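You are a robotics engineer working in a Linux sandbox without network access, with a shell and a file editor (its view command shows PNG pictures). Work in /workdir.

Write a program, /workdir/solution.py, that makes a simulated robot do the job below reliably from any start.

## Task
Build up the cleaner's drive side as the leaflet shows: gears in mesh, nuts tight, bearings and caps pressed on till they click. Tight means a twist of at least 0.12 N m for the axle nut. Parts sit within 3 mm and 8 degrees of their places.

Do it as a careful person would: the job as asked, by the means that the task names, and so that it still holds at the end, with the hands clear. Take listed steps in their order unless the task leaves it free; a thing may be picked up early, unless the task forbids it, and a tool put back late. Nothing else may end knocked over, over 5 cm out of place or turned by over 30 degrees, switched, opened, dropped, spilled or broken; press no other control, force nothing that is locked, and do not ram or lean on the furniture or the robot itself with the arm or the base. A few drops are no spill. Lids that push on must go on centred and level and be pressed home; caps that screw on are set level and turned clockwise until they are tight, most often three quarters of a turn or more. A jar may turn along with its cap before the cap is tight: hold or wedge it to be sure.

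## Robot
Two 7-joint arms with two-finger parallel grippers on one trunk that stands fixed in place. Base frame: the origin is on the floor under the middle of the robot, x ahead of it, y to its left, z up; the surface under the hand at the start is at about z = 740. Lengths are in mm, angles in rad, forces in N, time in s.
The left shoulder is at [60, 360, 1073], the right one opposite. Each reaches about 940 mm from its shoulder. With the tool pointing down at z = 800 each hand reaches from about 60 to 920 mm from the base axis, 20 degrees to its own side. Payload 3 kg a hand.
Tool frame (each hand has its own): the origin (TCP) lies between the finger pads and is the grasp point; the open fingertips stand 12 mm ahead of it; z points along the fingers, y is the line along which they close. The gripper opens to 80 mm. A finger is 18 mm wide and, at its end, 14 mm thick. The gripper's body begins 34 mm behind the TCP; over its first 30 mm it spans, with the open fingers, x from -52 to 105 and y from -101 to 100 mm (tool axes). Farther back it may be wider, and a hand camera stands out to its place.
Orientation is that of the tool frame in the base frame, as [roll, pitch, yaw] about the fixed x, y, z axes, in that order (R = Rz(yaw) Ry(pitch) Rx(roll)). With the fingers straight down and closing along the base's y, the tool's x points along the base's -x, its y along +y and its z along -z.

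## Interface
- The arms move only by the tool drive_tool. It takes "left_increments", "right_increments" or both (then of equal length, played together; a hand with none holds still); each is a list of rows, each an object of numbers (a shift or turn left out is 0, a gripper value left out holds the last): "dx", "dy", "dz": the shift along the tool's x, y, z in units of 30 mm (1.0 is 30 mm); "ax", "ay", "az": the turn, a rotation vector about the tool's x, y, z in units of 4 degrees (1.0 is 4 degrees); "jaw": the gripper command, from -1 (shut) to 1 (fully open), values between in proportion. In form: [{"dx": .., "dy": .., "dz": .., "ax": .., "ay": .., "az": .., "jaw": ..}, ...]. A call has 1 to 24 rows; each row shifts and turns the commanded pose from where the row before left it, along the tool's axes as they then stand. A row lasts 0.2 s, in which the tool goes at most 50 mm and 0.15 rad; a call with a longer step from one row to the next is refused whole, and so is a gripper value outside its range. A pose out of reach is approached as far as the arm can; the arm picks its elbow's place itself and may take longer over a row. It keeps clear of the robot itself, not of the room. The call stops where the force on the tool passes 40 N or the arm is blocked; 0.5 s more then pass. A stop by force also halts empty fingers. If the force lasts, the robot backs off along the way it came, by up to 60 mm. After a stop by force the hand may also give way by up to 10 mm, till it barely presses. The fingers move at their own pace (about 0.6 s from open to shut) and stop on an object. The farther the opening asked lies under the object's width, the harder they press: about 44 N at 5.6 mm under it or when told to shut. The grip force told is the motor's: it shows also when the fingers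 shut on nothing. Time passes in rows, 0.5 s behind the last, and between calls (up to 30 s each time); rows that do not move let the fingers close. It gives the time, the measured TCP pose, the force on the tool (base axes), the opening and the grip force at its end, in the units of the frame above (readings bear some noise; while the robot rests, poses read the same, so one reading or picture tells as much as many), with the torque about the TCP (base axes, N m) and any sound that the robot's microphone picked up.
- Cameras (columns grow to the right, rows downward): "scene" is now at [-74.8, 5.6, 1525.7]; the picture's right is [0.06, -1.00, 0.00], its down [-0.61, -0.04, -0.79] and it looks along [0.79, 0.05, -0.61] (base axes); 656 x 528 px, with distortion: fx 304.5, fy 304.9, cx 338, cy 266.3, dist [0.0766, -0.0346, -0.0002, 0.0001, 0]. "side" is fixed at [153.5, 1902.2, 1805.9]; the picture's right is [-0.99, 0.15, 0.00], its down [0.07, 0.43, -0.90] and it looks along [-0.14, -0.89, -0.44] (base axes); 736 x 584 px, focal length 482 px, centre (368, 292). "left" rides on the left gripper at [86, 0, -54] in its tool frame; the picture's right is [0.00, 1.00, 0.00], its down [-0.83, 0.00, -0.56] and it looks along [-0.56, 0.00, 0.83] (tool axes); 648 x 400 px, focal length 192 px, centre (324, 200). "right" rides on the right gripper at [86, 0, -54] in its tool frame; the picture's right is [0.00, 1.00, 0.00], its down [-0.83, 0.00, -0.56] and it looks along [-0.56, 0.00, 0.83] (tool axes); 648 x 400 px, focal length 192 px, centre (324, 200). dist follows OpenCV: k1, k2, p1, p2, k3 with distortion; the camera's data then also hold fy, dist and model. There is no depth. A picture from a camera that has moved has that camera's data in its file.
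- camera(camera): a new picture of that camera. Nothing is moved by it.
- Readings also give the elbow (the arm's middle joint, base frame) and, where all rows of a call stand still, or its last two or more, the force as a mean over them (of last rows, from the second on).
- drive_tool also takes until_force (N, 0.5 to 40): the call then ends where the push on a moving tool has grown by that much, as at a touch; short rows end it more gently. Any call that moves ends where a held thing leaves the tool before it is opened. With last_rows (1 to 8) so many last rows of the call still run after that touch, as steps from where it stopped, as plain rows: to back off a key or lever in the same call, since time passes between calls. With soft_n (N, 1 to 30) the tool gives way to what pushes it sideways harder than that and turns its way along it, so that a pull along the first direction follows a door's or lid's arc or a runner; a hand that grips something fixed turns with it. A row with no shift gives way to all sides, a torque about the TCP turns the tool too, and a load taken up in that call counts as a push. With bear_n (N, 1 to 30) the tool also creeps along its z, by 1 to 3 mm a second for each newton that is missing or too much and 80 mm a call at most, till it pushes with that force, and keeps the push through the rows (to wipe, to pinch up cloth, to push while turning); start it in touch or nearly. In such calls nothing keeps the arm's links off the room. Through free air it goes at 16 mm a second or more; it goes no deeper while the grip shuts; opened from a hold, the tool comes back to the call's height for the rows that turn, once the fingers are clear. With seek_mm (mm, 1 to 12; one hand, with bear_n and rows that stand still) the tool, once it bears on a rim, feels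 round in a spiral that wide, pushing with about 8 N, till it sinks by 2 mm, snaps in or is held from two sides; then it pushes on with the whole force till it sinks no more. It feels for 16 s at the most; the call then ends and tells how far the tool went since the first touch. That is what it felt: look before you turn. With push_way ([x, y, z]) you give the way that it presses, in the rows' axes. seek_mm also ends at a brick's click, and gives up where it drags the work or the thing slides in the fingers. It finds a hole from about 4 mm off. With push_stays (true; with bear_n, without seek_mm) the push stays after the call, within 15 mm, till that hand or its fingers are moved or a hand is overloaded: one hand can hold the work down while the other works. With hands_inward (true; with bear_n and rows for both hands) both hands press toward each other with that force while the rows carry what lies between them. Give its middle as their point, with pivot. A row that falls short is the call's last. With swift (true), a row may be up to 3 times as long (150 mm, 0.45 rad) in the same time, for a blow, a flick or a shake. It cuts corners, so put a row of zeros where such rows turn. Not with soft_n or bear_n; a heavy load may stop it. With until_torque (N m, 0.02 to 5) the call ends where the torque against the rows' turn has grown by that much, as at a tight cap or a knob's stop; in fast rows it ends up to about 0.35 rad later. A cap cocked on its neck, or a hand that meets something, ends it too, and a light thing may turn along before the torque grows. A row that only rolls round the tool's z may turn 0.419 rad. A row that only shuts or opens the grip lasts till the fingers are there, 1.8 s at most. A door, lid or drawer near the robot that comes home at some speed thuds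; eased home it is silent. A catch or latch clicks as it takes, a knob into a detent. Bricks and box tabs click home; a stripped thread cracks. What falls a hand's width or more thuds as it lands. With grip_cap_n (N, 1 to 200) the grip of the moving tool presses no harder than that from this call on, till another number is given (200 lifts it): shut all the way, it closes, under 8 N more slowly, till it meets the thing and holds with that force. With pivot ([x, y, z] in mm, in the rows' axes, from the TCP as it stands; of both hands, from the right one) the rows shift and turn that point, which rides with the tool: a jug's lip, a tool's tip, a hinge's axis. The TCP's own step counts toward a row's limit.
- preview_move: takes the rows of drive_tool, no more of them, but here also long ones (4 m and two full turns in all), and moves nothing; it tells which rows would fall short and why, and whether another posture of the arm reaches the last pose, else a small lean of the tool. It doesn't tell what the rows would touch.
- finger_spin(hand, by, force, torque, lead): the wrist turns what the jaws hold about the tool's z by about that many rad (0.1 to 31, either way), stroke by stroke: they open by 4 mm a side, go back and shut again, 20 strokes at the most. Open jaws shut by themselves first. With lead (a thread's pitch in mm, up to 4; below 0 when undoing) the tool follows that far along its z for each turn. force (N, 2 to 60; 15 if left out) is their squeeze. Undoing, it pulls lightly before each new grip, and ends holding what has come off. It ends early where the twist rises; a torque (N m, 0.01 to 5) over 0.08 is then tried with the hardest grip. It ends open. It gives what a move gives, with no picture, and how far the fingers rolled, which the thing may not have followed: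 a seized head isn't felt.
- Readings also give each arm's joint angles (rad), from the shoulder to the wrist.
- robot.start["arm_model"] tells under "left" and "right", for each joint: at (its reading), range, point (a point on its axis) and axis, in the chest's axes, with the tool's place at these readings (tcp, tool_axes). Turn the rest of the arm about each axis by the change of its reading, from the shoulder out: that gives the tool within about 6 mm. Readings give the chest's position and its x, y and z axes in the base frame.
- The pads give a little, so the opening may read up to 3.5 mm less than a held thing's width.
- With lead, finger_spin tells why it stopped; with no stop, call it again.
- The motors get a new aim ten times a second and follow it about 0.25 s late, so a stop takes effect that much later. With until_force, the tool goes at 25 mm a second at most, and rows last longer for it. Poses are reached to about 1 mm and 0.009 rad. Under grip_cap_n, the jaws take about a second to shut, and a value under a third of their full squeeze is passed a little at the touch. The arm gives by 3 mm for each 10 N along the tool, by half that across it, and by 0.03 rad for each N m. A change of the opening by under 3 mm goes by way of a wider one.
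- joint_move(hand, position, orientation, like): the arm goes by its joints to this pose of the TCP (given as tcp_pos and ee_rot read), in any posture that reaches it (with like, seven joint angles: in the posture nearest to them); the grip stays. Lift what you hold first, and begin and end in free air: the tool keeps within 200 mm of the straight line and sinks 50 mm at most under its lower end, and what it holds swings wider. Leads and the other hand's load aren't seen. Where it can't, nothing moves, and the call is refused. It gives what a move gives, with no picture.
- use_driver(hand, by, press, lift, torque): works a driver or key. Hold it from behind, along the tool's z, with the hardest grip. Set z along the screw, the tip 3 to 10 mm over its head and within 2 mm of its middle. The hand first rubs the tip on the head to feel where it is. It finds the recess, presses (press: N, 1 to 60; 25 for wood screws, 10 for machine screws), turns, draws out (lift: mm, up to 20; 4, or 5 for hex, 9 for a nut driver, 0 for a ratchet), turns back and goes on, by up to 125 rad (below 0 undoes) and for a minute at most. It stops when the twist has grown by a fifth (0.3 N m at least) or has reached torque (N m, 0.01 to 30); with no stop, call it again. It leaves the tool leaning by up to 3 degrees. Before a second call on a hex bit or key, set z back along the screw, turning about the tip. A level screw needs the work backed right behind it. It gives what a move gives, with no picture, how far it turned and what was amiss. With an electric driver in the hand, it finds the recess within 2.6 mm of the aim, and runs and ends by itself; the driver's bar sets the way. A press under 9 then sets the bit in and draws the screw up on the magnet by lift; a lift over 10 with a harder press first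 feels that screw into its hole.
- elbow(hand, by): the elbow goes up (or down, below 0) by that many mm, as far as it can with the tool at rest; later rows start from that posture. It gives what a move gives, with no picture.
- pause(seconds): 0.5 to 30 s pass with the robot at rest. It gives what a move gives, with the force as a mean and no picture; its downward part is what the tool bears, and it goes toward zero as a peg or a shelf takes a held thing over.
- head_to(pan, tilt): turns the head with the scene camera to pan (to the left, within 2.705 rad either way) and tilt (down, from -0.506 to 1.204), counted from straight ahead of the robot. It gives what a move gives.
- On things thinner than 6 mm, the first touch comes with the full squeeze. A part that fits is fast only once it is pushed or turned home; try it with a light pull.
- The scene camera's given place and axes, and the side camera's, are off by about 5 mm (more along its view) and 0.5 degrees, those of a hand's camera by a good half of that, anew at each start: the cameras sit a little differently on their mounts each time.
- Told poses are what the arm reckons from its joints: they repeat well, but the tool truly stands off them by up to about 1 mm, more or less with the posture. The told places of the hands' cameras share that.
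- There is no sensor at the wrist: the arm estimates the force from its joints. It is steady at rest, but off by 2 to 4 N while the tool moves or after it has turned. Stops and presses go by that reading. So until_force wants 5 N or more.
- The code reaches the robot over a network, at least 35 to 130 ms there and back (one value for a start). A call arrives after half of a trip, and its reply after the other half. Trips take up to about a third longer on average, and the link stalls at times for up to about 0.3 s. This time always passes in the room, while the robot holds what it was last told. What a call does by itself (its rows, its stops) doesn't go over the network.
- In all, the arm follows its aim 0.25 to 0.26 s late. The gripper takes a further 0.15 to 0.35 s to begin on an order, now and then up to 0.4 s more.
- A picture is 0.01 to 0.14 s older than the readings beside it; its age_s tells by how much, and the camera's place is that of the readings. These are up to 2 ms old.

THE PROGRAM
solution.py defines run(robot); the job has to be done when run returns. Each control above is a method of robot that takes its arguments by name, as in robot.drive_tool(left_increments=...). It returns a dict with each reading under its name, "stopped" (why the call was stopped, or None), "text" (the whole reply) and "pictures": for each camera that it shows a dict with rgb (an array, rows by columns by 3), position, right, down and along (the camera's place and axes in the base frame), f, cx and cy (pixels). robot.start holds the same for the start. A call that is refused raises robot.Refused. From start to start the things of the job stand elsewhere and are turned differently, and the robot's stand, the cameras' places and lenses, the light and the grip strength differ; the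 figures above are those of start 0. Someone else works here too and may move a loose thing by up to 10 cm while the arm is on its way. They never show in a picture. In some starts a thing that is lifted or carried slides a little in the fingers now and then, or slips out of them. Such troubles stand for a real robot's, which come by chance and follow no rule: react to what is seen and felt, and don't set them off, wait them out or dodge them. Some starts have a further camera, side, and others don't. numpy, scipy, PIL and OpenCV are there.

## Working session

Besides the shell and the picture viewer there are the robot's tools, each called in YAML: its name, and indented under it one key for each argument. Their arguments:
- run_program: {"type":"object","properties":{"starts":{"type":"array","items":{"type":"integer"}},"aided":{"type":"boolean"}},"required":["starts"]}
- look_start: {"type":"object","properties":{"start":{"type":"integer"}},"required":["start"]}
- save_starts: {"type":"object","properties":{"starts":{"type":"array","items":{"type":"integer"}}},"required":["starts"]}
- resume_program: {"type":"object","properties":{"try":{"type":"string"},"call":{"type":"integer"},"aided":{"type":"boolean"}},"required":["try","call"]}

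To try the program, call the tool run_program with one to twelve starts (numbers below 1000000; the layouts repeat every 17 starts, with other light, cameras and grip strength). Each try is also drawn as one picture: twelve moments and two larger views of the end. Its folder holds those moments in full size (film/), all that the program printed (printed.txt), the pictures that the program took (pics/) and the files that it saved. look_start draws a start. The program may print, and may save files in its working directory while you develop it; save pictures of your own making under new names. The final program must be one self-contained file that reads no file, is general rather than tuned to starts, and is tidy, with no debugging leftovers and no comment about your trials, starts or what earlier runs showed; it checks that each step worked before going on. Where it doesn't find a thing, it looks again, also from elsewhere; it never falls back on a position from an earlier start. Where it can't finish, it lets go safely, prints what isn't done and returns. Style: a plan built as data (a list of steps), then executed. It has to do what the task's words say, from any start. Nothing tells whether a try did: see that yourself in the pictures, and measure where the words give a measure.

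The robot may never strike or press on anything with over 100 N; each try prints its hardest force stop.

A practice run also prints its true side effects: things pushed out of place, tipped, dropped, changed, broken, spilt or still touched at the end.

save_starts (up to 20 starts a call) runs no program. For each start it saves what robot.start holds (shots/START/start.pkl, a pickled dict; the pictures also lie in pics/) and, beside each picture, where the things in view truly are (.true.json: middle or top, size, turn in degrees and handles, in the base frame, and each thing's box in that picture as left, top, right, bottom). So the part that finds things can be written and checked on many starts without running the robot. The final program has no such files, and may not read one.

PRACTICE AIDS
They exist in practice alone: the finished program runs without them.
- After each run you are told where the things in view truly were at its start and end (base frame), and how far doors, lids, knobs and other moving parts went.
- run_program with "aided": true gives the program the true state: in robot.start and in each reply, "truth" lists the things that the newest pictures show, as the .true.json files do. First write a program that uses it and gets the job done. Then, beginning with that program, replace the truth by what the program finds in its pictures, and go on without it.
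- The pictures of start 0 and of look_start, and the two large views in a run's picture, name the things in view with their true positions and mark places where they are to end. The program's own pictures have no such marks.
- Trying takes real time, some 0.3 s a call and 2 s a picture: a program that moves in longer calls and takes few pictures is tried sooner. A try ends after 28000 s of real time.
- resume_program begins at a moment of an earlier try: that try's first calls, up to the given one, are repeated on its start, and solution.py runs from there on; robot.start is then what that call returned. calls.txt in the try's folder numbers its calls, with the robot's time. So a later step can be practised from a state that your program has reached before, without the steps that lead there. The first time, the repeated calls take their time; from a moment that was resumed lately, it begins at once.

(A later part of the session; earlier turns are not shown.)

```bash
cd /workdir; cat src/c_vision.py
```

```text
# ------------------------------------------------------------------ pictures

FIELD = np.array([(470, -590), (1000, 590)])    # the corners of what the arms can reach of the table
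FIELD_CORE = grid(np.arange(600, 930, 5), np.arange(-420, 420, 5))


def camera_pose(picture):
    return rigid(picture['position'], np.array([picture[k] for k in ('right', 'down', 'along')]).T)


def sample(image, pixels, mode=cv2.INTER_LINEAR):
    return cv2.remap(image, pixels.astype(np.float32), None, mode)


def colours(tint):
    """For each colour, how surely a tint shows it."""
    red, yellow, light = np.moveaxis(tint, -1, 0)
    grey = ramp(red + yellow, -0.05, -0.2) * ramp(red, -0.42, -0.3) * ramp(yellow, -0.55, -0.42)
    return {
        'wood': ramp(abs(red), 0.16, 0.08) * ramp(abs(yellow - 0.02), 0.18, 0.1),
        'grey': grey,
        'white': grey * ramp(light, -0.3, -0.05),
        'brass': ramp(red, -0.3, -0.18) * ramp(red, 0.45, 0.3) * ramp(yellow + 0.5 * light.clip(0), 0.02, 0.2),
        'green': ramp(red, -0.2, -0.35) * ramp(yellow, -0.3, -0.15),
        'red': ramp(red - yellow, 0.2, 0.4) * ramp(red, 0.05, 0.2),
        'blue': ramp(red, -0.2, -0.32) * ramp(yellow, -0.33, -0.45),
    }


class View:
    """A hand camera's picture; its tint is its colour relative to the wood of the table."""

    def __init__(self, picture, told_mount, correction, opening, table):
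        self.told = camera_pose(picture)
        self.tool = self.told @ np.linalg.inv(told_mount)
        self.pose = self.told @ nudge(correction)
        self.f, self.centre = picture['f'], np.array([picture['cx'], picture['cy']]) - 0.5
        self.rgb = picture['rgb'].astype(np.float32)
        self.clear = np.ones(self.rgb.shape[:2], np.float32)
        self.hide(grid((-25, 25), (-105, 105), (-60, -32)))
        for side in (-1, 1):
            pad = grid((-11, 11), side * (opening / 2 + np.array([-1, 17])), (-8, 14))
            root = grid((-13, 13), side * (opening / 2 + np.array([2, 30])), (-36, -24))
            self.hide(np.vstack([pad, root]))
        log = np.log(self.rgb + 8)
        tint = np.dstack([log[..., 0] - log[..., 1], log[..., 1] - log[..., 2], log.mean(2)])
        pixels = self.project(at_height(FIELD_CORE, table))
        seen = sample(tint, pixels)[sample(self.clear, pixels) > 0.99]
        warm = seen[(seen[:, 0] > 0) & (seen[:, 0] < 0.35) & (seen[:, 1] < 0.6) & (seen[:, :2].sum(1) > 0.2)]
        self.tint = tint - np.median(warm if len(warm) else tint.reshape(-1, 3), 0)

    @property
    def eye(self):
        return self.pose[:3, 3]

    def hide(self, tool_points):
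        """Marks what lies behind a body in the hand as not to be seen."""
        pixels = self.project(apply(self.tool, tool_points.reshape(-1, 3)))
        cv2.fillConvexPoly(self.clear, cv2.convexHull(pixels.round().astype(np.int32)), 0)

    def project(self, points, pose=None):
        pose = self.pose if pose is None else pose
        local = (points - pose[:3, 3]) @ pose[:3, :3]
        return self.centre + self.f * local[..., :2] / np.maximum(local[..., 2:], 1)


# ------------------------------------------------------------------ fitting shapes to edges

@dataclass
class Edges:
    points: np.ndarray
    tangents: np.ndarray    # counter-clockwise round the thing, as the camera sees it
    blue: np.ndarray        # which of them have blue on their inside and none on their outside

    def moved(self, matrix):
        return Edges(apply(matrix, self.points), self.tangents @ matrix[:3, :3].T, self.blue)


def make_edges(points, tangents, blue=False):
    points = np.reshape(points, (-1, 3))
    return Edges(points, np.reshape(tangents, (-1, 3)), np.full(len(points), blue))


def join_edges(pieces):
    return Edges(*(np.concatenate([getattr(p, key) for p in pieces]) for key in ('points', 'tangents', 'blue')))


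def ring_edges(radius, z, centre=(0, 0), arc=(0, 2 * math.pi)):
    angles = np.linspace(*arc, max(12, round(min(radius, 20) * (arc[1] - arc[0]) / 2)), endpoint=False)
    return make_edges(at_height(centre + radius * unit(angles), z), at_height(unit(angles + math.pi / 2), 0))


def flank_edges(place, radius, foot, top, eye):
    """The two sides of an upright cylinder."""
    toward = eye[:2] - place
    bearing, aside = math.atan2(toward[1], toward[0]), math.acos(radius / max(length(toward), radius))
    rows = [(side, z) for side in (1, -1) for z in np.arange(foot + 2, top - 1, 3)]
    return make_edges([(*(place + radius * unit(bearing + side * aside)), z) for side, z in rows],
                      [(0, 0, -side) for side, z in rows])


def line_edges(a, b, z, trim, blue=False):
    along = (b - a) / length(b - a)
    steps = np.arange(trim, length(b - a) - trim + 0.1, 3)[:, None]
    return make_edges(at_height(a + steps * along, z), np.tile([*along, 0], (len(steps), 1)), blue)


def sides(outline):
    return zip(outline, np.roll(outline, -1, 0))


def frame_edges(eye, covered=()):
    """The frame's silhouette against the table, and the studs at all places that aren't covered."""
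    pieces = []
    for a, b in sides(FRAME_OUTLINE):
        outward = (b - a)[::-1] * (1, -1) / length(b - a)
        slant = (a - eye[:2]) @ outward / eye[2]
        if a[1] == b[1] and slant * (RIB_TOP - PLATE_TOP) > RIB_INSET:
            pieces.append(line_edges(a - RIB_INSET * outward, b - RIB_INSET * outward, RIB_TOP, 9, True))
        else:
            pieces.append(line_edges(a, b, PLATE_TOP if slant > 0 else PLATE_FOOT, 9, True))
    for place, radius, foot, top in STUDS:
        if place not in covered:
            pieces.append(ring_edges(radius, top, place))
            if length(eye[:2] - place) > 0.25 * eye[2]:
                pieces.append(flank_edges(np.array(place), radius, foot, top, eye))
    return join_edges(pieces)


def part_edges(name):
    kind = KINDS[name]
    pieces = [ring_edges(*ring) for ring in kind.rings]
    if name == 'cover':
        pieces += [line_edges(a, b, kind.face, 2) for a, b in sides(COVER_OUTLINE)]
        pieces += [line_edges(a, b, kind.height, 2) for a, b in sides(COVER_HANDLE)]
        for side, out in ((1, 0), (-1, math.pi)):
            pieces += [ring_edges(COVER_EAR_RADIUS, kind.face, (side * COVER_EAR, 0), (out - 2.2, out + 2.2)),
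                       ring_edges(COVER_HOLE_RADIUS, kind.face, (side * COVER_EAR, 0))]
    return join_edges(pieces)


def part_points(name):
    """Points on the underside and the top of a part."""
    kind = KINDS[name]
    radii = np.linspace(kind.radius, 0, math.ceil(kind.radius / 8), endpoint=False)
    disc = (radii[:, None, None] * unit(np.linspace(0, 2 * math.pi, 24, endpoint=False))).reshape(-1, 2)
    return np.vstack([at_height(disc, 0), at_height(disc, kind.face)])


def find_edges(view, pose, edges, reach):
    """Looks across each edge point for the edge: its pixel, its normal, whether seen and found."""
    pixels = view.project(edges.points, pose)
    along = view.project(edges.points + 0.1 * edges.tangents, pose) - pixels
    normals = along[:, ::-1] * (-1, 1) / (length(along)[:, None] + 1e-9)
    steps = np.arange(-reach - 2, reach + 2.01, 0.25)
    lines = pixels[:, None] + steps[:, None] * normals[:, None]
    slope = 4 * gaussian_filter1d(sample(view.rgb, lines, cv2.INTER_CUBIC), 2, axis=1, order=1)
    strength = np.where(edges.blue[:, None], slope[..., 0] - slope[..., 2], length(slope))
    peaks = (strength > np.roll(strength, 1, 1)) & (strength >= np.roll(strength, -1, 1)) & (abs(steps) <= reach)
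    best = np.argmax(peaks * strength * np.exp(-0.5 * (steps / reach) ** 2), 1).clip(1, len(steps) - 2)
    before, peak, after = (strength[np.arange(len(best)), best + i] for i in (-1, 0, 1))
    found = peaks[np.arange(len(best)), best] & (peak > np.where(edges.blue, 7, 4))
    offset = steps[best] + found * 0.125 * (before - after) / np.minimum(before - 2 * peak + after, -1e-6)
    seen = sample(view.clear, lines[:, ::4]).min(1) > 0.99
    return pixels + offset[:, None] * normals, normals, seen, seen & found


def fit(model, spread, reaches):
    """Moves a model onto the edges of the pictures, looking for them ever nearer by.

    model(values) lists (view, camera pose, edges); the values start at zero, and spread is how far
    each may be off.  Returns the values and the share of visible edge points that agree with them.
    """
    spread = np.array(spread, float)
    values = np.zeros(len(spread))
    for reach in reaches:
        marks = [find_edges(*entry, reach) for entry in model(values)]
        seen, found = (np.concatenate([mark[i] for mark in marks]) for i in (2, 3))

        def misses(trial):
            return np.concatenate([((view.project(edges.points, pose) - mark[0]) * mark[1]).sum(1)
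                                   for (view, pose, edges), mark in zip(model(trial), marks)])[found]

        miss = misses(values)
        slopes = np.column_stack([(misses(values + step) - miss) * 1e4 for step in np.diag(spread) * 1e-4])
        change = np.zeros(len(values))
        for _ in range(6):
            weights = 2 / (1 + ((miss + slopes @ change) / (reach / 2.5)) ** 2) ** 2
            change = np.linalg.solve(slopes.T @ (slopes * weights[:, None]) + np.eye(len(values)),
                                     -values / spread - slopes.T @ (weights * miss))
        values = values + change * spread
    return values, np.sum(abs(miss + slopes @ change) < 0.8) / max(seen.sum(), 12)


def fit_shape(view, edges, placement, spread, reaches):
    """Fits a rigid shape; returns its placement and how well it agrees."""
    values, agree = fit(lambda v: [(view, view.pose, edges.moved(placement @ nudge(v)))], spread, reaches)
    return placement @ nudge(values), agree


def eye_in(placement, view):
    return apply(np.linalg.inv(placement), view.eye)


def fit_camera(views, frame):
    """The camera's offset from its told place and the frame's placement, from views all round."""
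    shapes = [frame_edges(eye_in(frame, view)) for view in views]

    def model(values):
        return [(view, view.told @ nudge(values[:6]), shape.moved(frame @ nudge(values[6:])))
                for view, shape in zip(views, shapes)]

    values, agree = fit(model, (3, 3, 6, 0.01, 0.01, 0.01, 8, 8, 0.05, 0.001, 0.001, 0.05), (9, 6, 4, 2.5, 2, 2))
    return values[:6], frame @ nudge(values[6:]), agree


# ------------------------------------------------------------------ finding things on the table

@dataclass(eq=False)
class Part:
    name: str
    xy: np.ndarray
    yaw: float = 0.0
    score: float = 0.0


class TopView:
    """Pictures redrawn as seen from straight above, true to scale at one height."""

    def __init__(self, views, area, z, scale=1):
        self.scale = scale
        self.xy = grid(*(np.arange(low, high, scale) for low, high in np.transpose(area)))
        self.tint = np.zeros((*self.xy.shape[:2], 3), np.float32)
        self.quality = np.zeros(self.xy.shape[:2], np.float32)
        points = at_height(self.xy, z).astype(np.float32)
        for view in views:
            pixels = view.project(points, view.pose.astype(np.float32))
            steepness = (view.eye[2] - z) / length(points - view.eye.astype(np.float32))
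            quality = steepness * (sample(view.clear, pixels) > 0.99)
            better = quality > self.quality
            self.tint[better], self.quality[better] = sample(view.tint, pixels)[better], quality[better]
        self.seen = self.quality > 0.55
        self.colours = colours(self.tint)
        smooth = cv2.GaussianBlur(self.tint, (0, 0), 0.6)
        gradient = np.gradient(smooth, axis=0) + 1j * np.gradient(smooth, axis=1)
        self.grain = (gradient ** 2).sum(2) / ((abs(gradient) ** 2).sum(2) + (0.06 * scale) ** 2)

    def offsets(self, radius):
        steps = np.arange(-math.ceil(radius / self.scale), math.ceil(radius / self.scale) + 1) * self.scale
        return grid(steps, steps)

    def total(self, image, kernel):
        """The sum of the image under the kernel, set at each place in turn; what is unseen counts 0."""
        return cv2.filter2D((image * self.seen).astype(np.float32), -1, kernel.astype(np.float32),
                            borderType=cv2.BORDER_CONSTANT)

    def share(self, colour, zone):
        return self.total(self.colours[colour], zone / zone.sum())

    def looks(self, inner, outer, look):
        """How much the ring round each place has a colour, is plain or round, or has so many teeth."""
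        offsets = self.offsets(outer + 1) @ (1, 1j)
        zone = ramp(abs(offsets), inner - 0.5, inner + 0.5) * ramp(abs(offsets), outer + 0.5, outer - 0.5)
        if look in self.colours:
            return self.share(look, zone)
        if look == 'plain':
            return self.total(1 - abs(self.grain) ** 2, zone / zone.sum())
        wave = zone / zone.sum() * np.exp(1j * (2 if look == 'round' else look) * np.angle(offsets))
        if look == 'round':
            return self.total(self.grain.real, wave.real) + self.total(self.grain.imag, wave.imag)
        return np.tanh(length(np.dstack([self.total(self.tint[..., i], part) for i in range(3)
                                         for part in (wave.real, wave.imag)])) / 0.06)


def find_round(top, name):
    score = np.prod([top.looks(*zone).clip(0) for zone in KINDS[name].zones], 0) ** 0.5
    peaks = np.argwhere((score == maximum_filter(score, 15)) & (score > 0.15))
    return [Part(name, top.xy[i, j], 0.0, score[i, j]) for i, j in peaks]


def find_blue(top, name, outside, radius, turns):
    """The best match for a blue shape on wood; outside(points) is the distance from its outline."""
    best = Part(name, top.xy[0, 0])
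    for yaw in np.linspace(0, math.pi, turns, endpoint=False):
        distance = outside(top.offsets(radius + 16) @ turn_z(yaw)[:2, :2])
        score = top.share('blue', distance < 0) * top.share('wood', (distance > 2) & (distance < 14))
        i, j = np.unravel_index(score.argmax(), score.shape)
        if score[i, j] > best.score:
            best = Part(name, top.xy[i, j], yaw, score[i, j])
    return best


def find_parts(views, area, table):
    """The parts that stand on the table within the area; where two kinds match, the better one."""
    tops = {face: TopView(views, area, table + face) for face in {kind.face for kind in KINDS.values()}}
    found = [part for name, kind in KINDS.items() if kind.zones for part in find_round(tops[kind.face], name)]
    found.append(find_blue(TopView(views, area, table + KINDS['cover'].face, 2), 'cover', outside_cover, 54, 24))
    parts = []
    for part in sorted(found, key=lambda p: -p.score):
        if part.score > (0.6 if part.name in ('cover', 'large gear') else 0.4) and all(
                length(part.xy - other.xy) > KINDS[part.name].core + KINDS[other.name].core for other in parts):
            parts.append(part)
    return parts


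def pattern_yaw(view, placement, radii, z, fold):
    """The yaw of a bright pattern that is repeated fold times round a part, and its contrast."""
    angles = np.linspace(0, 2 * math.pi, 360, endpoint=False)
    points = at_height(np.multiply.outer(np.linspace(*radii, 5), unit(angles)), z)
    pixels = view.project(apply(placement, points))
    seen = sample(view.clear, pixels) > 0.99
    light = sample(view.tint[..., 2], pixels)
    wave = np.sum((light - light[seen].mean()) * seen * np.exp(1j * fold * angles)) / max(seen.sum(), 1)
    return yaw_of(placement) + np.angle(wave) / fold, abs(wave)
```

```bash
cd /workdir; cat src/d_hand.py; cat dev/shim.py dev/load.py
```

```text
# ------------------------------------------------------------------ the hands

TABLE_GUESS = 740
TIP = 12                    # from the TCP to the fingertips
CRUISE = 100                # height of the empty hand's TCP over the table, clear of all parts
EASY_STRETCH, FULL_STRETCH = 700, 716


class Trouble(Exception):
    """Something did not go as planned, and is to be tried again."""


class Slipped(Trouble):
    """What the hand held has left it."""


def box_points(x, y, z):
    """Points on the sides and the leading face of a box, given by its spans in the tool's axes."""
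    points = grid(*(np.linspace(a, b, math.ceil(abs(b - a) / step) + 1) for (a, b), step in zip((x, y, z), (6, 6, 12))))
    return np.vstack([face.reshape(-1, 3) for face in
                      (points[[0, -1]], points[:, [0, -1]], points[1:-1, 1:-1, :1])])


HAND_BODY = np.vstack([box_points((-23, 23), (-101, 101), (-34, -58)), box_points((-52, -22), (-19, 19), (-46, -70)),
                       box_points((75, 105), (-22, 22), (-48, -72)), box_points((-48, 48), (-48, 48), (-95, -107))])


def hand_points(opening):
    fingers = [box_points((-half, half), (side * opening / 2, side * (opening / 2 + thick)), (z, z))
               for z, half, thick in ((12, 9, 14), (4, 9, 14), (-4, 9.5, 16), (-12, 10, 19), (-20, 11, 23), (-28, 12, 27))
               for side in (-1, 1)]
    return np.vstack([HAND_BODY, *fingers])


def tool_placement(pose):
    return rigid(pose[:3], tool_axes(pose))


@dataclass
class Load:
    part: Part
    placement: np.ndarray   # of the part's foot, in the tool's axes
    width: float


class Hand:
    def __init__(self, robot, side):
        self.robot, self.side = robot, side
        self.sign = 1 if side == 'left' else -1
        arm = robot.start['arm_model'][side]
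        self.shoulder = np.add(arm['point'][0], robot.start['chest position'])
        self.yaw_range = -arm['range'][6][1] + 0.2, -arm['range'][6][0] - 0.2
        self.rest = np.array([480, self.sign * 430, 1020, 0, 0.0])
        self.table, self.correction, self.load = TABLE_GUESS, np.zeros(6), None
        self.pose = np.zeros(5)
        self.read(robot.start)
        self.settle()
        self.told_mount = np.linalg.inv(self.tool) @ camera_pose(robot.start['pictures'][side])

    def read(self, reply):
        self.reply = reply
        axes = Rotation.from_euler('xyz', reply[self.side + '_ee_rot']).as_matrix()
        self.tool = rigid(reply[self.side + '_tcp_pos'], axes)
        self.width = reply[self.side + '_width']
        self.force = np.array(reply[self.side + '_wrist_force'])
        if self.load and self.width < self.load.width - 4:
            raise Slipped(f'the {self.load.part.name} slipped from the fingers')
        return reply

    @property
    def position(self):
        return self.tool[:3, 3]

    def settle(self):
        """Takes the pose that is measured as the one that is commanded."""
        x, y, z = self.tool[:3, :3].T
        yaw = self.pose[3] + wrap(math.atan2(-y[0], y[1]) - self.pose[3])
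        self.pose, self.aim = np.array([*self.position, yaw, math.atan2(-x[2], -z[2])]), self.tool

    def heading(self, xy):
        return math.atan2(xy[1] - self.shoulder[1], xy[0] - self.shoulder[0])

    def stretch(self, pose):
        """The distance from the shoulder to the wrist."""
        along = tool_axes(pose)[:, 2]
        span = pose[:3] - 207 * along - self.shoulder
        return math.hypot(span @ along, length(np.cross(span, along)) - 88)

    def reaches(self, pose, stretch=EASY_STRETCH):
        turn = pose[3] - self.heading(pose)
        return self.stretch(pose) <= stretch and self.yaw_range[0] <= turn <= self.yaw_range[1]

    def reaches_down(self, xy):
        return self.reaches(np.array([*xy, self.table + 14, self.heading(xy), 0]))

    def yaws(self, xy, first=0.0, period=math.pi / 18):
        """The yaws first + k * period to which the wrist can turn at a place."""
        low, high = np.add(self.yaw_range, self.heading(xy))
        return np.arange(low + (first - low) % period, high, period)

    def within_reach(self, pose):
        """The pose, drawn toward the shoulder as far as need be."""
        pose = np.array(pose, float)
        while self.stretch(pose) > EASY_STRETCH:
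            pose[:2] -= 4 * unit(self.heading(pose))
        return pose

    def points(self, opening=None):
        """Points on the hand and on what it holds, in the tool's axes."""
        points = hand_points(self.width if opening is None else opening)
        if self.load:
            points = np.vstack([points, apply(self.load.placement, part_points(self.load.part.name))])
        return points

    def drive(self, rows, **options):
        reply = self.robot.drive_tool(**{self.side + '_increments': rows}, **options)
        print('   ', self.side[0], reply['clock'], np.subtract(reply[self.side + '_tcp_pos'], (0, 0, self.table)), np.degrees(self.pose[3:]).round(1), 'f', reply[self.side + '_wrist_force'], 'w', reply[self.side + '_width'], options or '', extra(reply)) #D
        try:
            return self.read(reply)
        finally:
            if reply['stopped'] or 'bear_n' in options or length(self.position - self.pose[:3]) > 4:
                self.settle()

    def rows_to(self, goal, step):
        change = goal - self.pose
        count = max(1, math.ceil(length(change[:3]) / step), math.ceil(length(change[3:]) / 0.13))
        return [self.pose + change * (i + 1) / count for i in range(count)]

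    def follow(self, poses, jaw=None, **options):
        """Goes through the poses; tells whether it got to the last without being stopped."""
        for first in range(0, len(poses), 24):
            rows = []
            for pose in poses[first:first + 24]:
                change = np.linalg.inv(self.aim) @ tool_placement(pose)
                values = [*change[:3, 3] / 30, *Rotation.from_matrix(change[:3, :3]).as_rotvec(degrees=True) / 4]
                rows.append(dict(zip(('dx', 'dy', 'dz', 'ax', 'ay', 'az'), map(float, values))))
                self.aim, self.pose = tool_placement(pose), pose
            if jaw is not None:
                rows[0]['jaw'] = float(min(jaw, 80) / 40 - 1)
            if self.drive(rows, **options)['stopped']:
                return False
        return True

    def move(self, goal, step=45, jaw=None):
        goal = np.array(goal, float)
        if not self.follow(self.rows_to(goal, step) + [goal], jaw) or length(self.position - goal[:3]) > 4:
            raise Trouble(f'the {self.side} hand was held up on its way')

    def at_height(self, z):
        return np.array([*self.pose[:2], z, *self.pose[3:]])

    def rise(self, z, step=30):
        self.move(self.at_height(z), step)

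    def lower(self, z, force):
        """Goes straight down to z, or till it feels the force; tells how far it stays over z."""
        self.follow(self.rows_to(self.at_height(z), 4), until_force=force)
        return self.position[2] - z

    def line_up(self, point, target):
        """Brings a point that is given in the tool's axes as exactly over the target as the arm can."""
        for _ in range(5):
            miss = target - apply(self.tool, point)[:2]
            if abs(miss).max() < 0.55:
                break
            self.move([*(self.pose[:2] + 0.7 * miss), *self.pose[2:]])
        print('  lined up', target - apply(self.tool, point)[:2]) #D

    def jaw(self, opening):
        self.drive([{'jaw': float(min(opening, 80) / 40 - 1)}])

    def release(self, by=7):
        self.load = None
        self.jaw(self.width + by)

    def look(self):
        picture = self.robot.camera(camera=self.side)['pictures'][self.side]
        keep(self, picture) #D
        return View(picture, self.told_mount, self.correction, self.width, self.table)


import pickle
np.set_printoptions(suppress=True,linewidth=200,precision=2)
PICS=[]
def extra(reply):
    return ' | '.join(l for l in reply['text'].split('\n') if l and not re.match(r'(clock|left_|right_|chest|head pan|right joints|left joints|stops so far)',l))[:330]
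def keep(hand,picture):
    import sys
    f=sys._getframe(2)
    d=dict(picture); d['rgb']=cv2.imencode('.png',d['rgb'])[1] if 0 else None
    d.update(side=hand.side,mount=hand.told_mount,corr=hand.correction.copy(),w=hand.width,table=hand.table,clock=hand.reply['clock'],who=f.f_code.co_name,
      load=hand.load and (hand.load.part.name,hand.load.placement.copy()))
    PICS.append(d); print('  pic',len(PICS)-1,d['who'])
    pickle.dump(PICS,open('pics.pkl','wb'))
import glob,pickle,time,sys,os
_src=''.join(open(f).read() for f in sorted(glob.glob('/workdir/src/*.py')))
exec(compile(_src,'solution','exec'))
np.set_printoptions(suppress=True,linewidth=200,precision=2)
NAMES={'white pinion':'pinion','large idler gear':'large gear','small idler gear':'small gear','axle spacer':'spacer','drive wheel':'wheel','bumper roller':'roller','gear cover':'cover','sealed bearing':'bearing','axle nut':'nut','push cap':'cap','cleaner side frame':'frame'}
def mount_of(start,side):
    st=pickle.load(open(f'/workdir/shots/{start%17}/start.pkl','rb'))
    T=rigid(st[side+'_tcp_pos'],Rotation.from_euler('xyz',st[side+'_ee_rot']).as_matrix())
    return np.linalg.inv(T)@camera_pose(st['pictures'][side])
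def surveys():
    for f in sorted(glob.glob('/workdir/runs/01[01]*/survey.pkl')):
        s=int(f.split('start')[1].split('/')[0]);P,T=pickle.load(open(f,'rb'))
        yield s,P,T
```

View /workdir/start0/pics/000_scene.png

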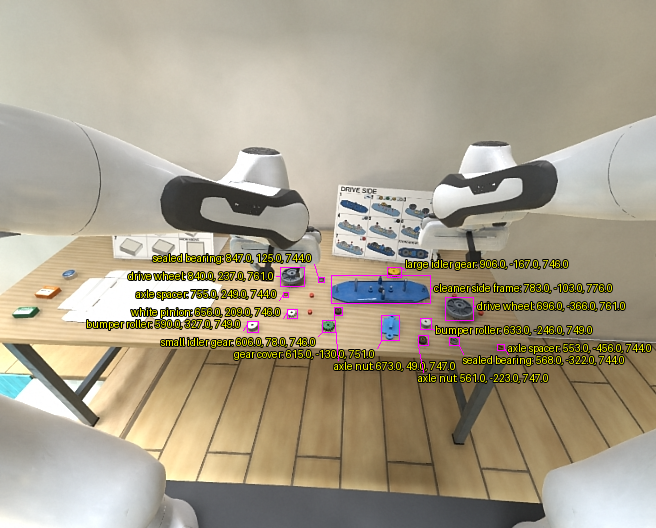

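```bash
cd /workdir; cat dev/e3.py dev/e2.py; cat dev/t2.py; head -c 2500 all_truth.txt; ls pics runs runs/010* | head -120
```

```text
exec(open('/workdir/dev/load.py').read())
from collections import defaultdict
C=pickle.load(open('dev/cal.pkl','rb'));S=defaultdict(list);ims=[]
for s,P,T in surveys():
    t0=time.time();sv=[]
    for side in('left','right'):
        V=[View(p,mount_of(s,side),np.zeros(6),80,740) for p in P if p['side']==side]
        c,F,a=fit_camera(V[2:],C[s,side][1])
        for v in V[:4]: v.pose=v.told@nudge(c); sv.append(v)
    t0=time.time();tops={};found=[]
    for n,k in KINDS.items():
        if k.face not in tops: tops[k.face]=TopView(sv,FIELD,740+k.face)
        found+=[find_blue(TopView(sv,FIELD,748,2),n,outside_cover,54,24)] if n=='cover' else find_round(tops[k.face],n)
    for q in found:
        dd,nn=min((length(q.xy-t['centre'][:2]),NAMES[t['name']]) for t in T)
        key=(q.name,nn if dd<4 else 'near '+nn if dd<KINDS.get(nn,KINDS['cover']).radius+10 else 'none')
        S[key].append((q.score,dd,s,q.xy))
    t=tops[8];ims.append(np.clip(128+np.dstack([t.tint[...,2]+t.tint[...,0]*.67+t.tint[...,1]*.33,t.tint[...,2]-t.tint[...,0]*.33+t.tint[...,1]*.33,t.tint[...,2]-t.tint[...,0]*.33-t.tint[...,1]*.67])*120,0,255)[::-1,::-1]*t.seen[::-1,::-1,None])
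for k in sorted(S):
    a=np.array([x[0] for x in S[k]]);d=np.array([x[1] for x in S[k]])
    if k[0]==k[1]: print(k,len(a),np.percentile(a,[0,10,50,100]),'err',d.max().round(1),S[k][a.argmin()][2:])
    elif a.max()>0.25: print('    ',k,len(a),a.max().round(2),S[k][a.argmax()][2:])
cv2.imwrite('pics/a.png',np.vstack([np.hstack(ims[i:i+2]) for i in(0,2,4)])[...,::-1])
exec(open('/workdir/dev/load.py').read())
out={}
for s,P,T in surveys():
    t0=time.time()
    V=[View(p,mount_of(s,p['side']),np.zeros(6),80,740) for p in P]
    sv=[v for v,p in zip(V,P) if p['tag']=='survey']
    f=find_blue(TopView(sv,FIELD,751,4),'frame',outside_frame,185,60)
    tf=[t for t in T if 'frame' in t['name']][0]
    print(s,'truth',tf['centre'][:2],tf['yaw'],'found',f.xy,round(math.degrees(f.yaw)),round(f.score,2),round(time.time()-t0,1))
    for side in('left','right'):
        cv=[v for v,p in zip(V,P) if p['tag']=='cal' and p['side']==side]
        res=[fit_camera(cv,standing(f.xy,740,f.yaw+k*math.pi)) for k in(0,1)]
        c,F,a=max(res,key=lambda r:r[2]); out[s,side]=c,F
        print('   ',side,[round(r[2],2) for r in res],c[:3],np.degrees(c[3:]),F[:3,3],round(math.degrees(yaw_of(F)),2),round(time.time()-t0,1))
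        for v in cv:
            v.pose=v.told@nudge(c);G,a=fit_shape(v,frame_edges(eye_in(F,v)),F,(3,3,.5,.001,.001,.02),(3,2,2));print('        ',(G-F)[:3,3],round(a,2),end='')
        print()
pickle.dump(out,open('dev/cal.pkl','wb'))
def run(robot):
    H={s:Hand(robot,s) for s in('left','right')}; pics=[]
    for h in H.values(): h.move([480,h.sign*430,1020,0,0])
    fr=[t for t in robot.start['truth'] if 'frame' in t['name']][0]
    for h in H.values():
        s=h.sign
        for x,y in ((560,400),(790,400),(770,120),(560,120)):
            hd=h.heading((x,s*y)); h.move([x,s*y,930,hd-s*math.pi,-0.42]); d=h.pic(); d['tag']='survey'; pics.append(d)
        for a in (1,0.5,0,-0.5):
            hd=h.heading(fr['centre']); yaw=hd-s*a*math.pi
            c=np.array(fr['centre'][:2])+unit(yaw)*20
            pose=np.array([*c,880,yaw,0])
            while h.stretch(pose)>705: pose[:2]-=5*unit(hd)
            h.move(pose); d=h.pic(); d['tag']='cal'; pics.append(d)
        h.move([480,s*430,1020,0,0])
    pickle.dump((pics,robot.start['truth']),open('survey.pkl','wb'))
== start 0 16 ['left.png', 'right.png', 'scene.png', 'side.png']
   axle nut [561.0, -223.0, 747.0] [28.0, 26.0, 15.0] -12.0 0 []
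   axle nut [673.0, 49.0, 747.0] [28.0, 26.0, 15.0] 160.0 0 []
   axle spacer [553.0, -456.0, 744.0] [18.0, 18.0, 8.0] 157.0 0 []
   axle spacer [755.0, 249.0, 744.0] [18.0, 18.0, 8.0] 56.0 0 []
   bumper roller [590.0, 327.0, 749.0] [33.0, 33.0, 18.0] -174.0 0 []
   bumper roller [633.0, -246.0, 749.0] [33.0, 33.0, 18.0] -82.0 0 []
   cleaner side frame [783.0, -103.0, 776.0] [362.0, 116.0, 72.0] -86.0 0 []
   drive wheel [696.0, -366.0, 761.0] [92.0, 92.0, 43.0] 174.0 0 []
   drive wheel [840.0, 237.0, 761.0] [92.0, 92.0, 43.0] 171.0 0 []
   gear cover [615.0, -130.0, 751.0] [54.0, 107.0, 22.0] -100.0 0 []
   large idler gear [906.0, -167.0, 746.0] [54.0, 54.0, 12.0] 166.0 0 []
   push cap [775.0, -375.0, 746.0] [17.0, 17.0, 12.0] 86.0 0 []
   sealed bearing [568.0, -322.0, 744.0] [26.0, 26.0, 8.0] -123.0 0 []
   sealed bearing [847.0, 125.0, 744.0] [26.0, 26.0, 8.0] 174.0 0 []
   small idler gear [606.0, 78.0, 746.0] [44.0, 44.0, 12.0] 138.0 0 []
   white pinion [656.0, 209.0, 746.0] [34.0, 34.0, 12.0] 34.0 0 []
== start 1 16 ['left.png', 'right.png', 'scene.png', 'side.png']
   axle nut [669.0, 46.0, 747.0] [28.0, 26.0, 15.0] -166.0 0 []
   axle nut [676.0, -286.0, 747.0] [28.0, 26.0, 15.0] -46.0 0 []
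   axle spacer [626.0, -353.0, 744.0] [18.0, 18.0, 8.0] -36.0 0 []
   axle spacer [669.0, -5.0, 744.0] [18.0, 18.0, 8.0] 2.0 0 []
   bumper roller [775.0, -435.0, 749.0] [33.0, 33.0, 18.0] -96.0 0 []
   bumper roller [888.0, 108.0, 749.0] [33.0, 33.0, 18.0] 74.0 0 []
   cleaner side frame [770.0, -35.0, 776.0] [362.0, 116.0, 72.0] -90.0 0 []
   drive wheel [782.0, -341.0, 761.0] [92.0, 92.0, 43.0] 171.0 0 []
   drive wheel [943.0, 253.0, 761.0] [92.0, 92.0, 43.0] -23.0 0 []
   gear cover [603.0, -83.0, 751.0] [54.0, 107.0, 22.0] -82.0 0 []
   large idler gear [895.0, -90.0, 746.0] [54.0, 54.0, 12.0] -98.0 0 []
   push cap [598.0, -307.0, 746.0] [17.0, 17.0, 12.0] -100.0 0 []
   sealed bearing [663.0, -156.0, 744.0] [26.0, 26.0, 8.0] -77.0 0 []
   sealed bearing [736.0, 221.0, 744.0] [26.0, 26.0, 8.0] 130.0 0 []
   small idler gear [659.0, 142.0, 746.0] [44.0, 44.0, 12.0] -67.0 0 []
   white pinion [544.0, 99.0, 746.0] [34.0, 34.0, 12.0] -141.0 0 []
== start 2 16 ['left.png', 'right.png', 'scene.png', 'side.png']
   axle nut [669.0, 167.0, 747.0] [28.0, 26.0, 15.0] -149.0 0 []
   axle nut [809.0, -451.0, 747.0] [28.0, 26.0, 15.0pics:
a.png
b.png
leaf.png
scenes0.png
scenes1.png
scenes2.png

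runs:
002_start1
003_start0
004_start0
005_start0
006_start0
007_start0
008_start0
009_start0
009_start11
009_start13
009_start5
010_start5
011_start0
011_start1
011_start11
011_start13
011_start16
011_start3
011_start8
012_start0
013_start0
014_start0
015_start0

runs/010_start5:
calls.txt
film
film.png
pics
printed.txt
solution.py
survey.pkl
```

View /workdir/pics/leaf.png

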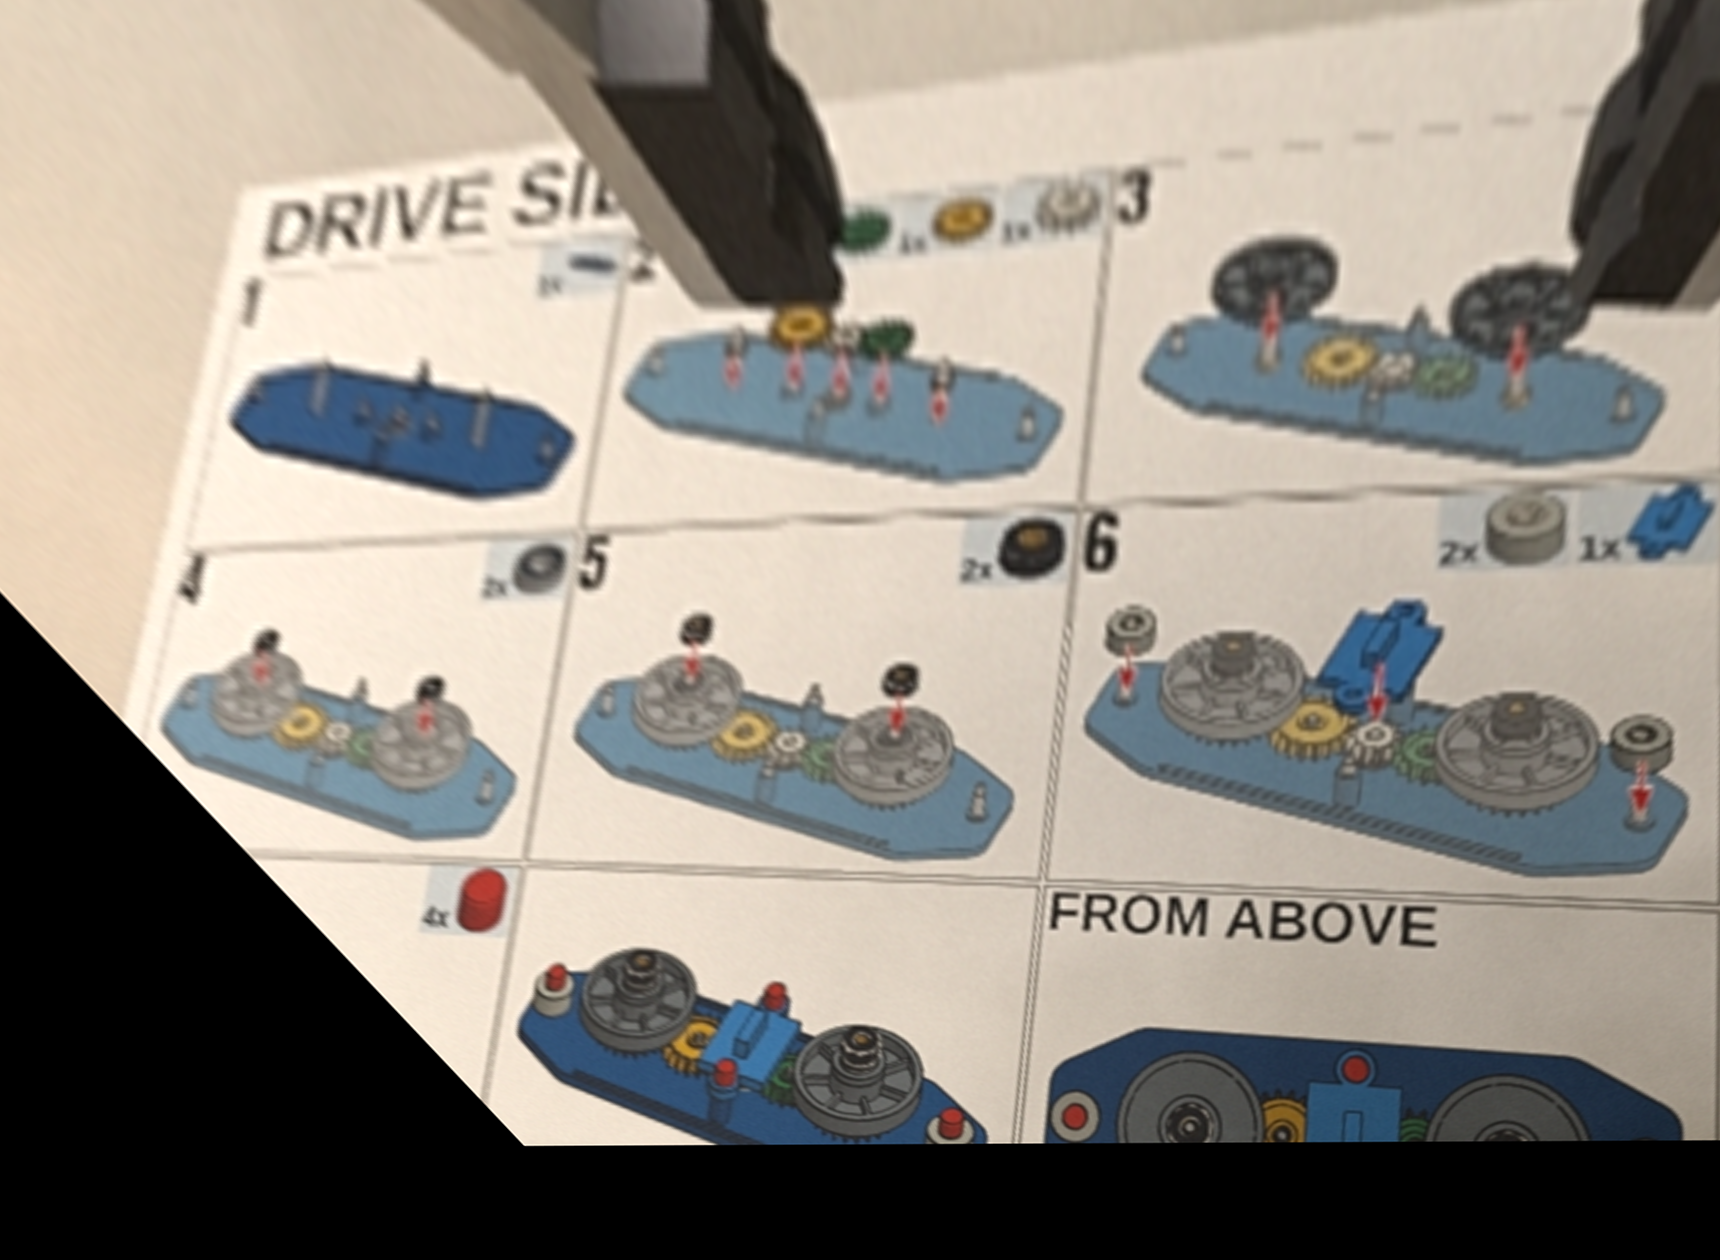

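View /workdir/pics/a.png

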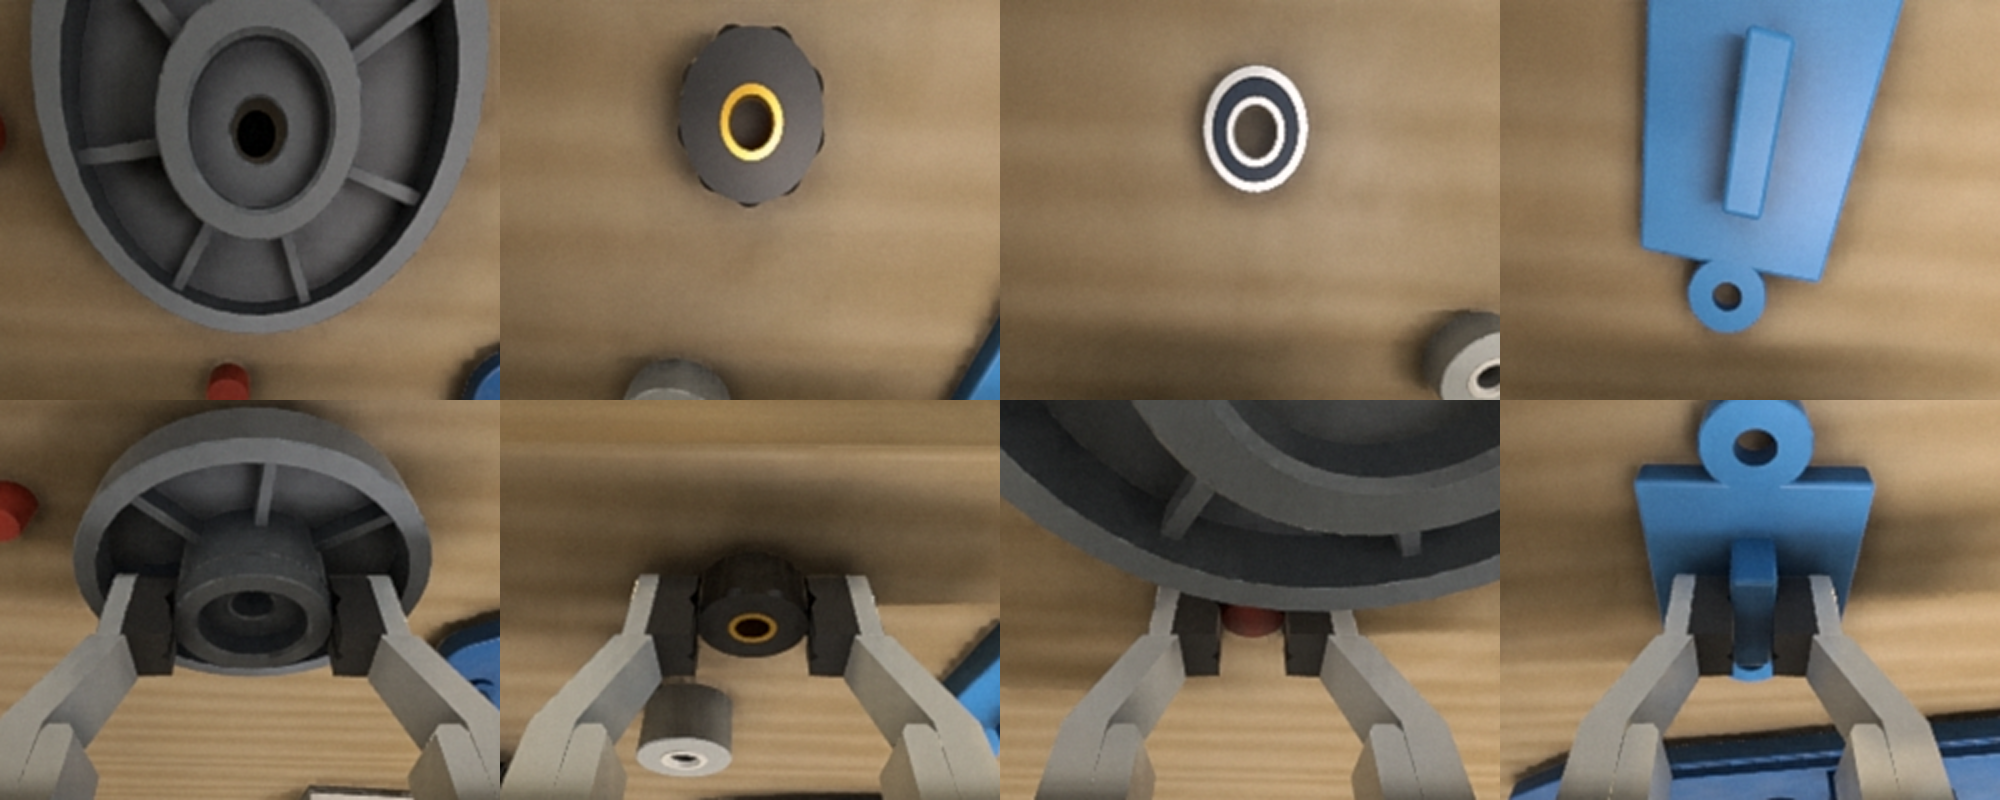

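```bash
cd /workdir; cat dev/r1.py; python3 dev/r1.py 2>&1 | head -60; cat runs/015_start0/printed.txt | cut -c1-260 | head -40
```

```text
exec(open('/workdir/dev/load.py').read())
def stretch(D,z,th):
    al=np.array([math.sin(th),0,-math.cos(th)]);sp=np.array([D,0,z-1073.3])-207*al
    return math.hypot(sp@al,length(np.cross(sp,al))-88)
for s in range(17):
    T={}
    for f in glob.glob(f'shots/{s}/pics/*.true.json'):
        import json
        for t in json.load(open(f))['things']: T[(t['name'],tuple(t['centre']))]=t
    o=[]
    for t in T.values():
        n=NAMES[t['name']];c=t['centre']
        if n=='frame': print(s,'frame',c[:2],t['yaw'],end=' | ');continue
        D=math.hypot(c[0]-60,abs(c[1])-360)
        if D>779:
            z=740+KINDS[n].grip_low+15
            ths=np.radians(np.arange(0,60,1));S=np.array([stretch(D,z,th) for th in ths])
            o.append(f"{n}({c[0]:.0f},{c[1]:.0f}) D{D:.0f} "+(f"th{np.argmax(S<=700)}" if S.min()<=700 else f"MIN {S.min():.0f}@{S.argmin()}"))
    print('; '.join(o))
0 frame [783.0, -103.0] -86.0 | large gear(906,-167) D868 th42; wheel(840,237) D790 th2; bearing(847,125) D821 th14
1 frame [770.0, -35.0] -90.0 | large gear(895,-90) D878 MIN 708@47; wheel(943,253) D889 MIN 709@49; roller(888,108) D865 th38
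2 frame [783.0, -32.0] -92.0 | small gear(894,84) D878 MIN 709@47; wheel(927,300) D869 th34
3 frame [760.0, -103.0] -92.0 | spacer(893,-191) D850 th27; bearing(884,-122) D858 th32; nut(883,254) D830 th17
4 frame [841.0, -68.0] -93.0 | nut(887,-447) D832 th18
5 frame [856.0, 12.0] 86.0 | wheel(844,-418) D786 th1
6 frame [770.0, 15.0] -90.0 | wheel(927,-347) D867 th33; bearing(860,165) D823 th15; nut(866,256) D813 th11
7 frame [802.0, -29.0] -92.0 | 
8 frame [774.0, 55.0] -89.0 | wheel(912,428) D855 th26; roller(854,-324) D795 th5; cover(895,-84) D879 MIN 707@48
9 frame [799.0, 14.0] -94.0 | wheel(877,-278) D821 th12
10 frame [773.0, 57.0] -91.0 | bearing(895,161) D858 th32; nut(892,339) D832 th18
11 frame [735.0, -28.0] 174.0 | pinion(931,216) D883 MIN 713@47; spacer(814,-161) D780 th1; nut(811,119) D789 th3
12 frame [823.0, -41.0] 82.0 | pinion(830,202) D786 th2
13 frame [770.0, 15.0] -90.0 | pinion(879,-81) D865 th38; wheel(955,360) D895 MIN 714@49
14 frame [764.0, -41.0] -90.0 | pinion(863,-30) D868 th43; bearing(893,127) D865 th38; bearing(886,-217) D838 th21; nut(883,-152) D849 th26
15 frame [795.0, -82.0] -90.0 | wheel(944,253) D890 MIN 710@49; spacer(901,-121) D874 MIN 705@47; wheel(872,-370) D812 th9
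16 frame [770.0, 65.0] -90.0 | cover(902,155) D867 th37; bearing(885,465) D832 th18; bearing(865,-78) D853 th29
grip t 18.9 p [603.9  77.7  13.7] yaw 0.0 f [-0.9 -0.2  1.2] tq [ 0.35 -0.33  0.02] w 43.1 g 44.2  
gear(0, 0) err [ 0.61 -0.08] z 47.5 f [-1.1  0.9  3. ] dxy [-2.79  2.42] w 0.0 dt 8.6 the right tool went since the first touch: [-2.8, 2.9, 0.2] | stops so far: 1, the hardest at 40 N | stopped in row 4 (right hand): the force on the tool passed its limit at 
gear(1, 0) err [-0.09 -0.38] z 47.2 f [ 2.4 -3.   9.6] dxy [-4.49  2.82] w 0.3 dt 17.4 the right tool went since the first touch: [-4.3, 3.2, 0.0] | stops so far: 1, the hardest at 40 N
gear(-1, 0) err [-0.99  2.62] z 47.2 f [1.9 2.6 8.6] dxy [-2.89 13.92] w 0.3 dt 11.5 the right tool went since the first touch: [-1.8, 11.2, -0.1] | stops so far: 1, the hardest at 40 N
gear(0, 1) err [ 0.61 -0.68] z 37.0 f [-0.7  1.2  3.8] dxy [-1.69  0.32] w 0.0 dt 6.2 the right tool went since the first touch: [-2.4, -0.1, 0.3] | stops so far: 2, the hardest at 40 N | stopped in row 4 (right hand): the force on the tool passed its limit at
gear(0, -1) err [ 0.01 -0.18] z 24.3 f [-2.2  1.   6.2] dxy [-2.79  6.42] w 0.0 dt 9.6 the right tool went since the first touch: [-2.9, 6.2, 0.0] | stops so far: 3, the hardest at 40 N | stopped in row 4 (right hand): the force on the tool passed its limit at
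  pin [ 780.7 -137.8]
gear(2, 0) err [-0.4 -0.1] z 24.3 f [-2.1  4.1 10.4] dxy [-8.3  4.7] w 0.3 dt 14.2 the right tool went since the first touch: [-8.2, 4.8, 0.0] | stops so far: 3, the hardest at 40 N
  pin [ 774.4 -133.1]
gear(-2, 0) err [-0.1 -0.5] z 24.2 f [-0.8  1.2  4. ] dxy [2.2 3.1] w 0.0 dt 13.6 the right tool went since the first touch: [1.8, 3.3, 0.0] | stops so far: 4, the hardest at 40 N | stopped in row 4 (right hand): the force on the tool passed its limit at 40 N 
  pin [ 774.6 -130. ]
gear(0, 2) err [0.4 0.8] z 24.5 f [-4.9 -1.7 11.9] dxy [-4.4  8. ] w 0.3 dt 8.5 the right tool went since the first touch: [-5.1, 7.8, 0.0] | stops so far: 4, the hardest at 40 N
  pin [ 770.2 -120. ]
gear(0, -2) err [ 0.6 -0.3] z 24.3 f [-2.1  1.   4.1] dxy [-3.5  0.8] w 0.0 dt 8.9 the right tool went since the first touch: [-4.0, 0.9, 0.0] | stops so far: 5, the hardest at 40 N | stopped in row 4 (right hand): the force on the tool passed its limit at 40 
  pin [ 766.7 -121.2]
gear(3, 0) err [-0.8 -0.1] z 24.4 f [-0.4  0.7  5. ] dxy [-5.   4.1] w 0.0 dt 12.0 the right tool went since the first touch: [-4.9, 4.7, 0.0] | stops so far: 6, the hardest at 40 N | stopped in row 4 (right hand): the force on the tool passed its limit at 40 
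  pin [ 764.7 -117.1]
gear(-3, 0) err [0.7 0.5] z 24.2 f [-0.7  1.7  3.4] dxy [1.  0.4] w 0.0 dt 5.1 the right tool went since the first touch: [0.4, 0.2, 0.0] | stops so far: 7, the hardest at 40 N | stopped in row 4 (right hand): the force on the tool passed its limit at 40 N (th
  pin [ 762.7 -116.7]
gear(0, 0) err [ 0.6 -0.4] z 24.2 f [-1.4  2.1  3.2] dxy [0.7 0.6] w 0.0 dt 5.3 the right tool went since the first touch: [0.0, 0.9, 0.0] | stops so far: 8, the hardest at 40 N | stopped in row 4 (right hand): the force on the tool passed its limit at 40 N (t
  pin [ 763.4 -116.1]
gear err [ 0.3 -0.6] z 24.3 f [-1.2  0.6  5.1] dxy [-0.1  5.2] w 0.0 dt 8.9 the right tool went since the first touch: [-0.7, 5.9, 0.0] | stops so far: 9, the hardest at 40 N | stopped in row 4 (right hand): the force on the tool passed its limit at 40 N (the 
 t 185.3 p [ 762.8 -110.7   24.5] yaw 99.0 f [-0.2  1.1  3.1] tq [ 0.34 -1.   -0.25] w 50.5 g 0.0 stopped in row 1 (right hand): the force on the tool passed its limit at 40 N (the readings are from after the stop); the commanded pose is now the measured one s
```

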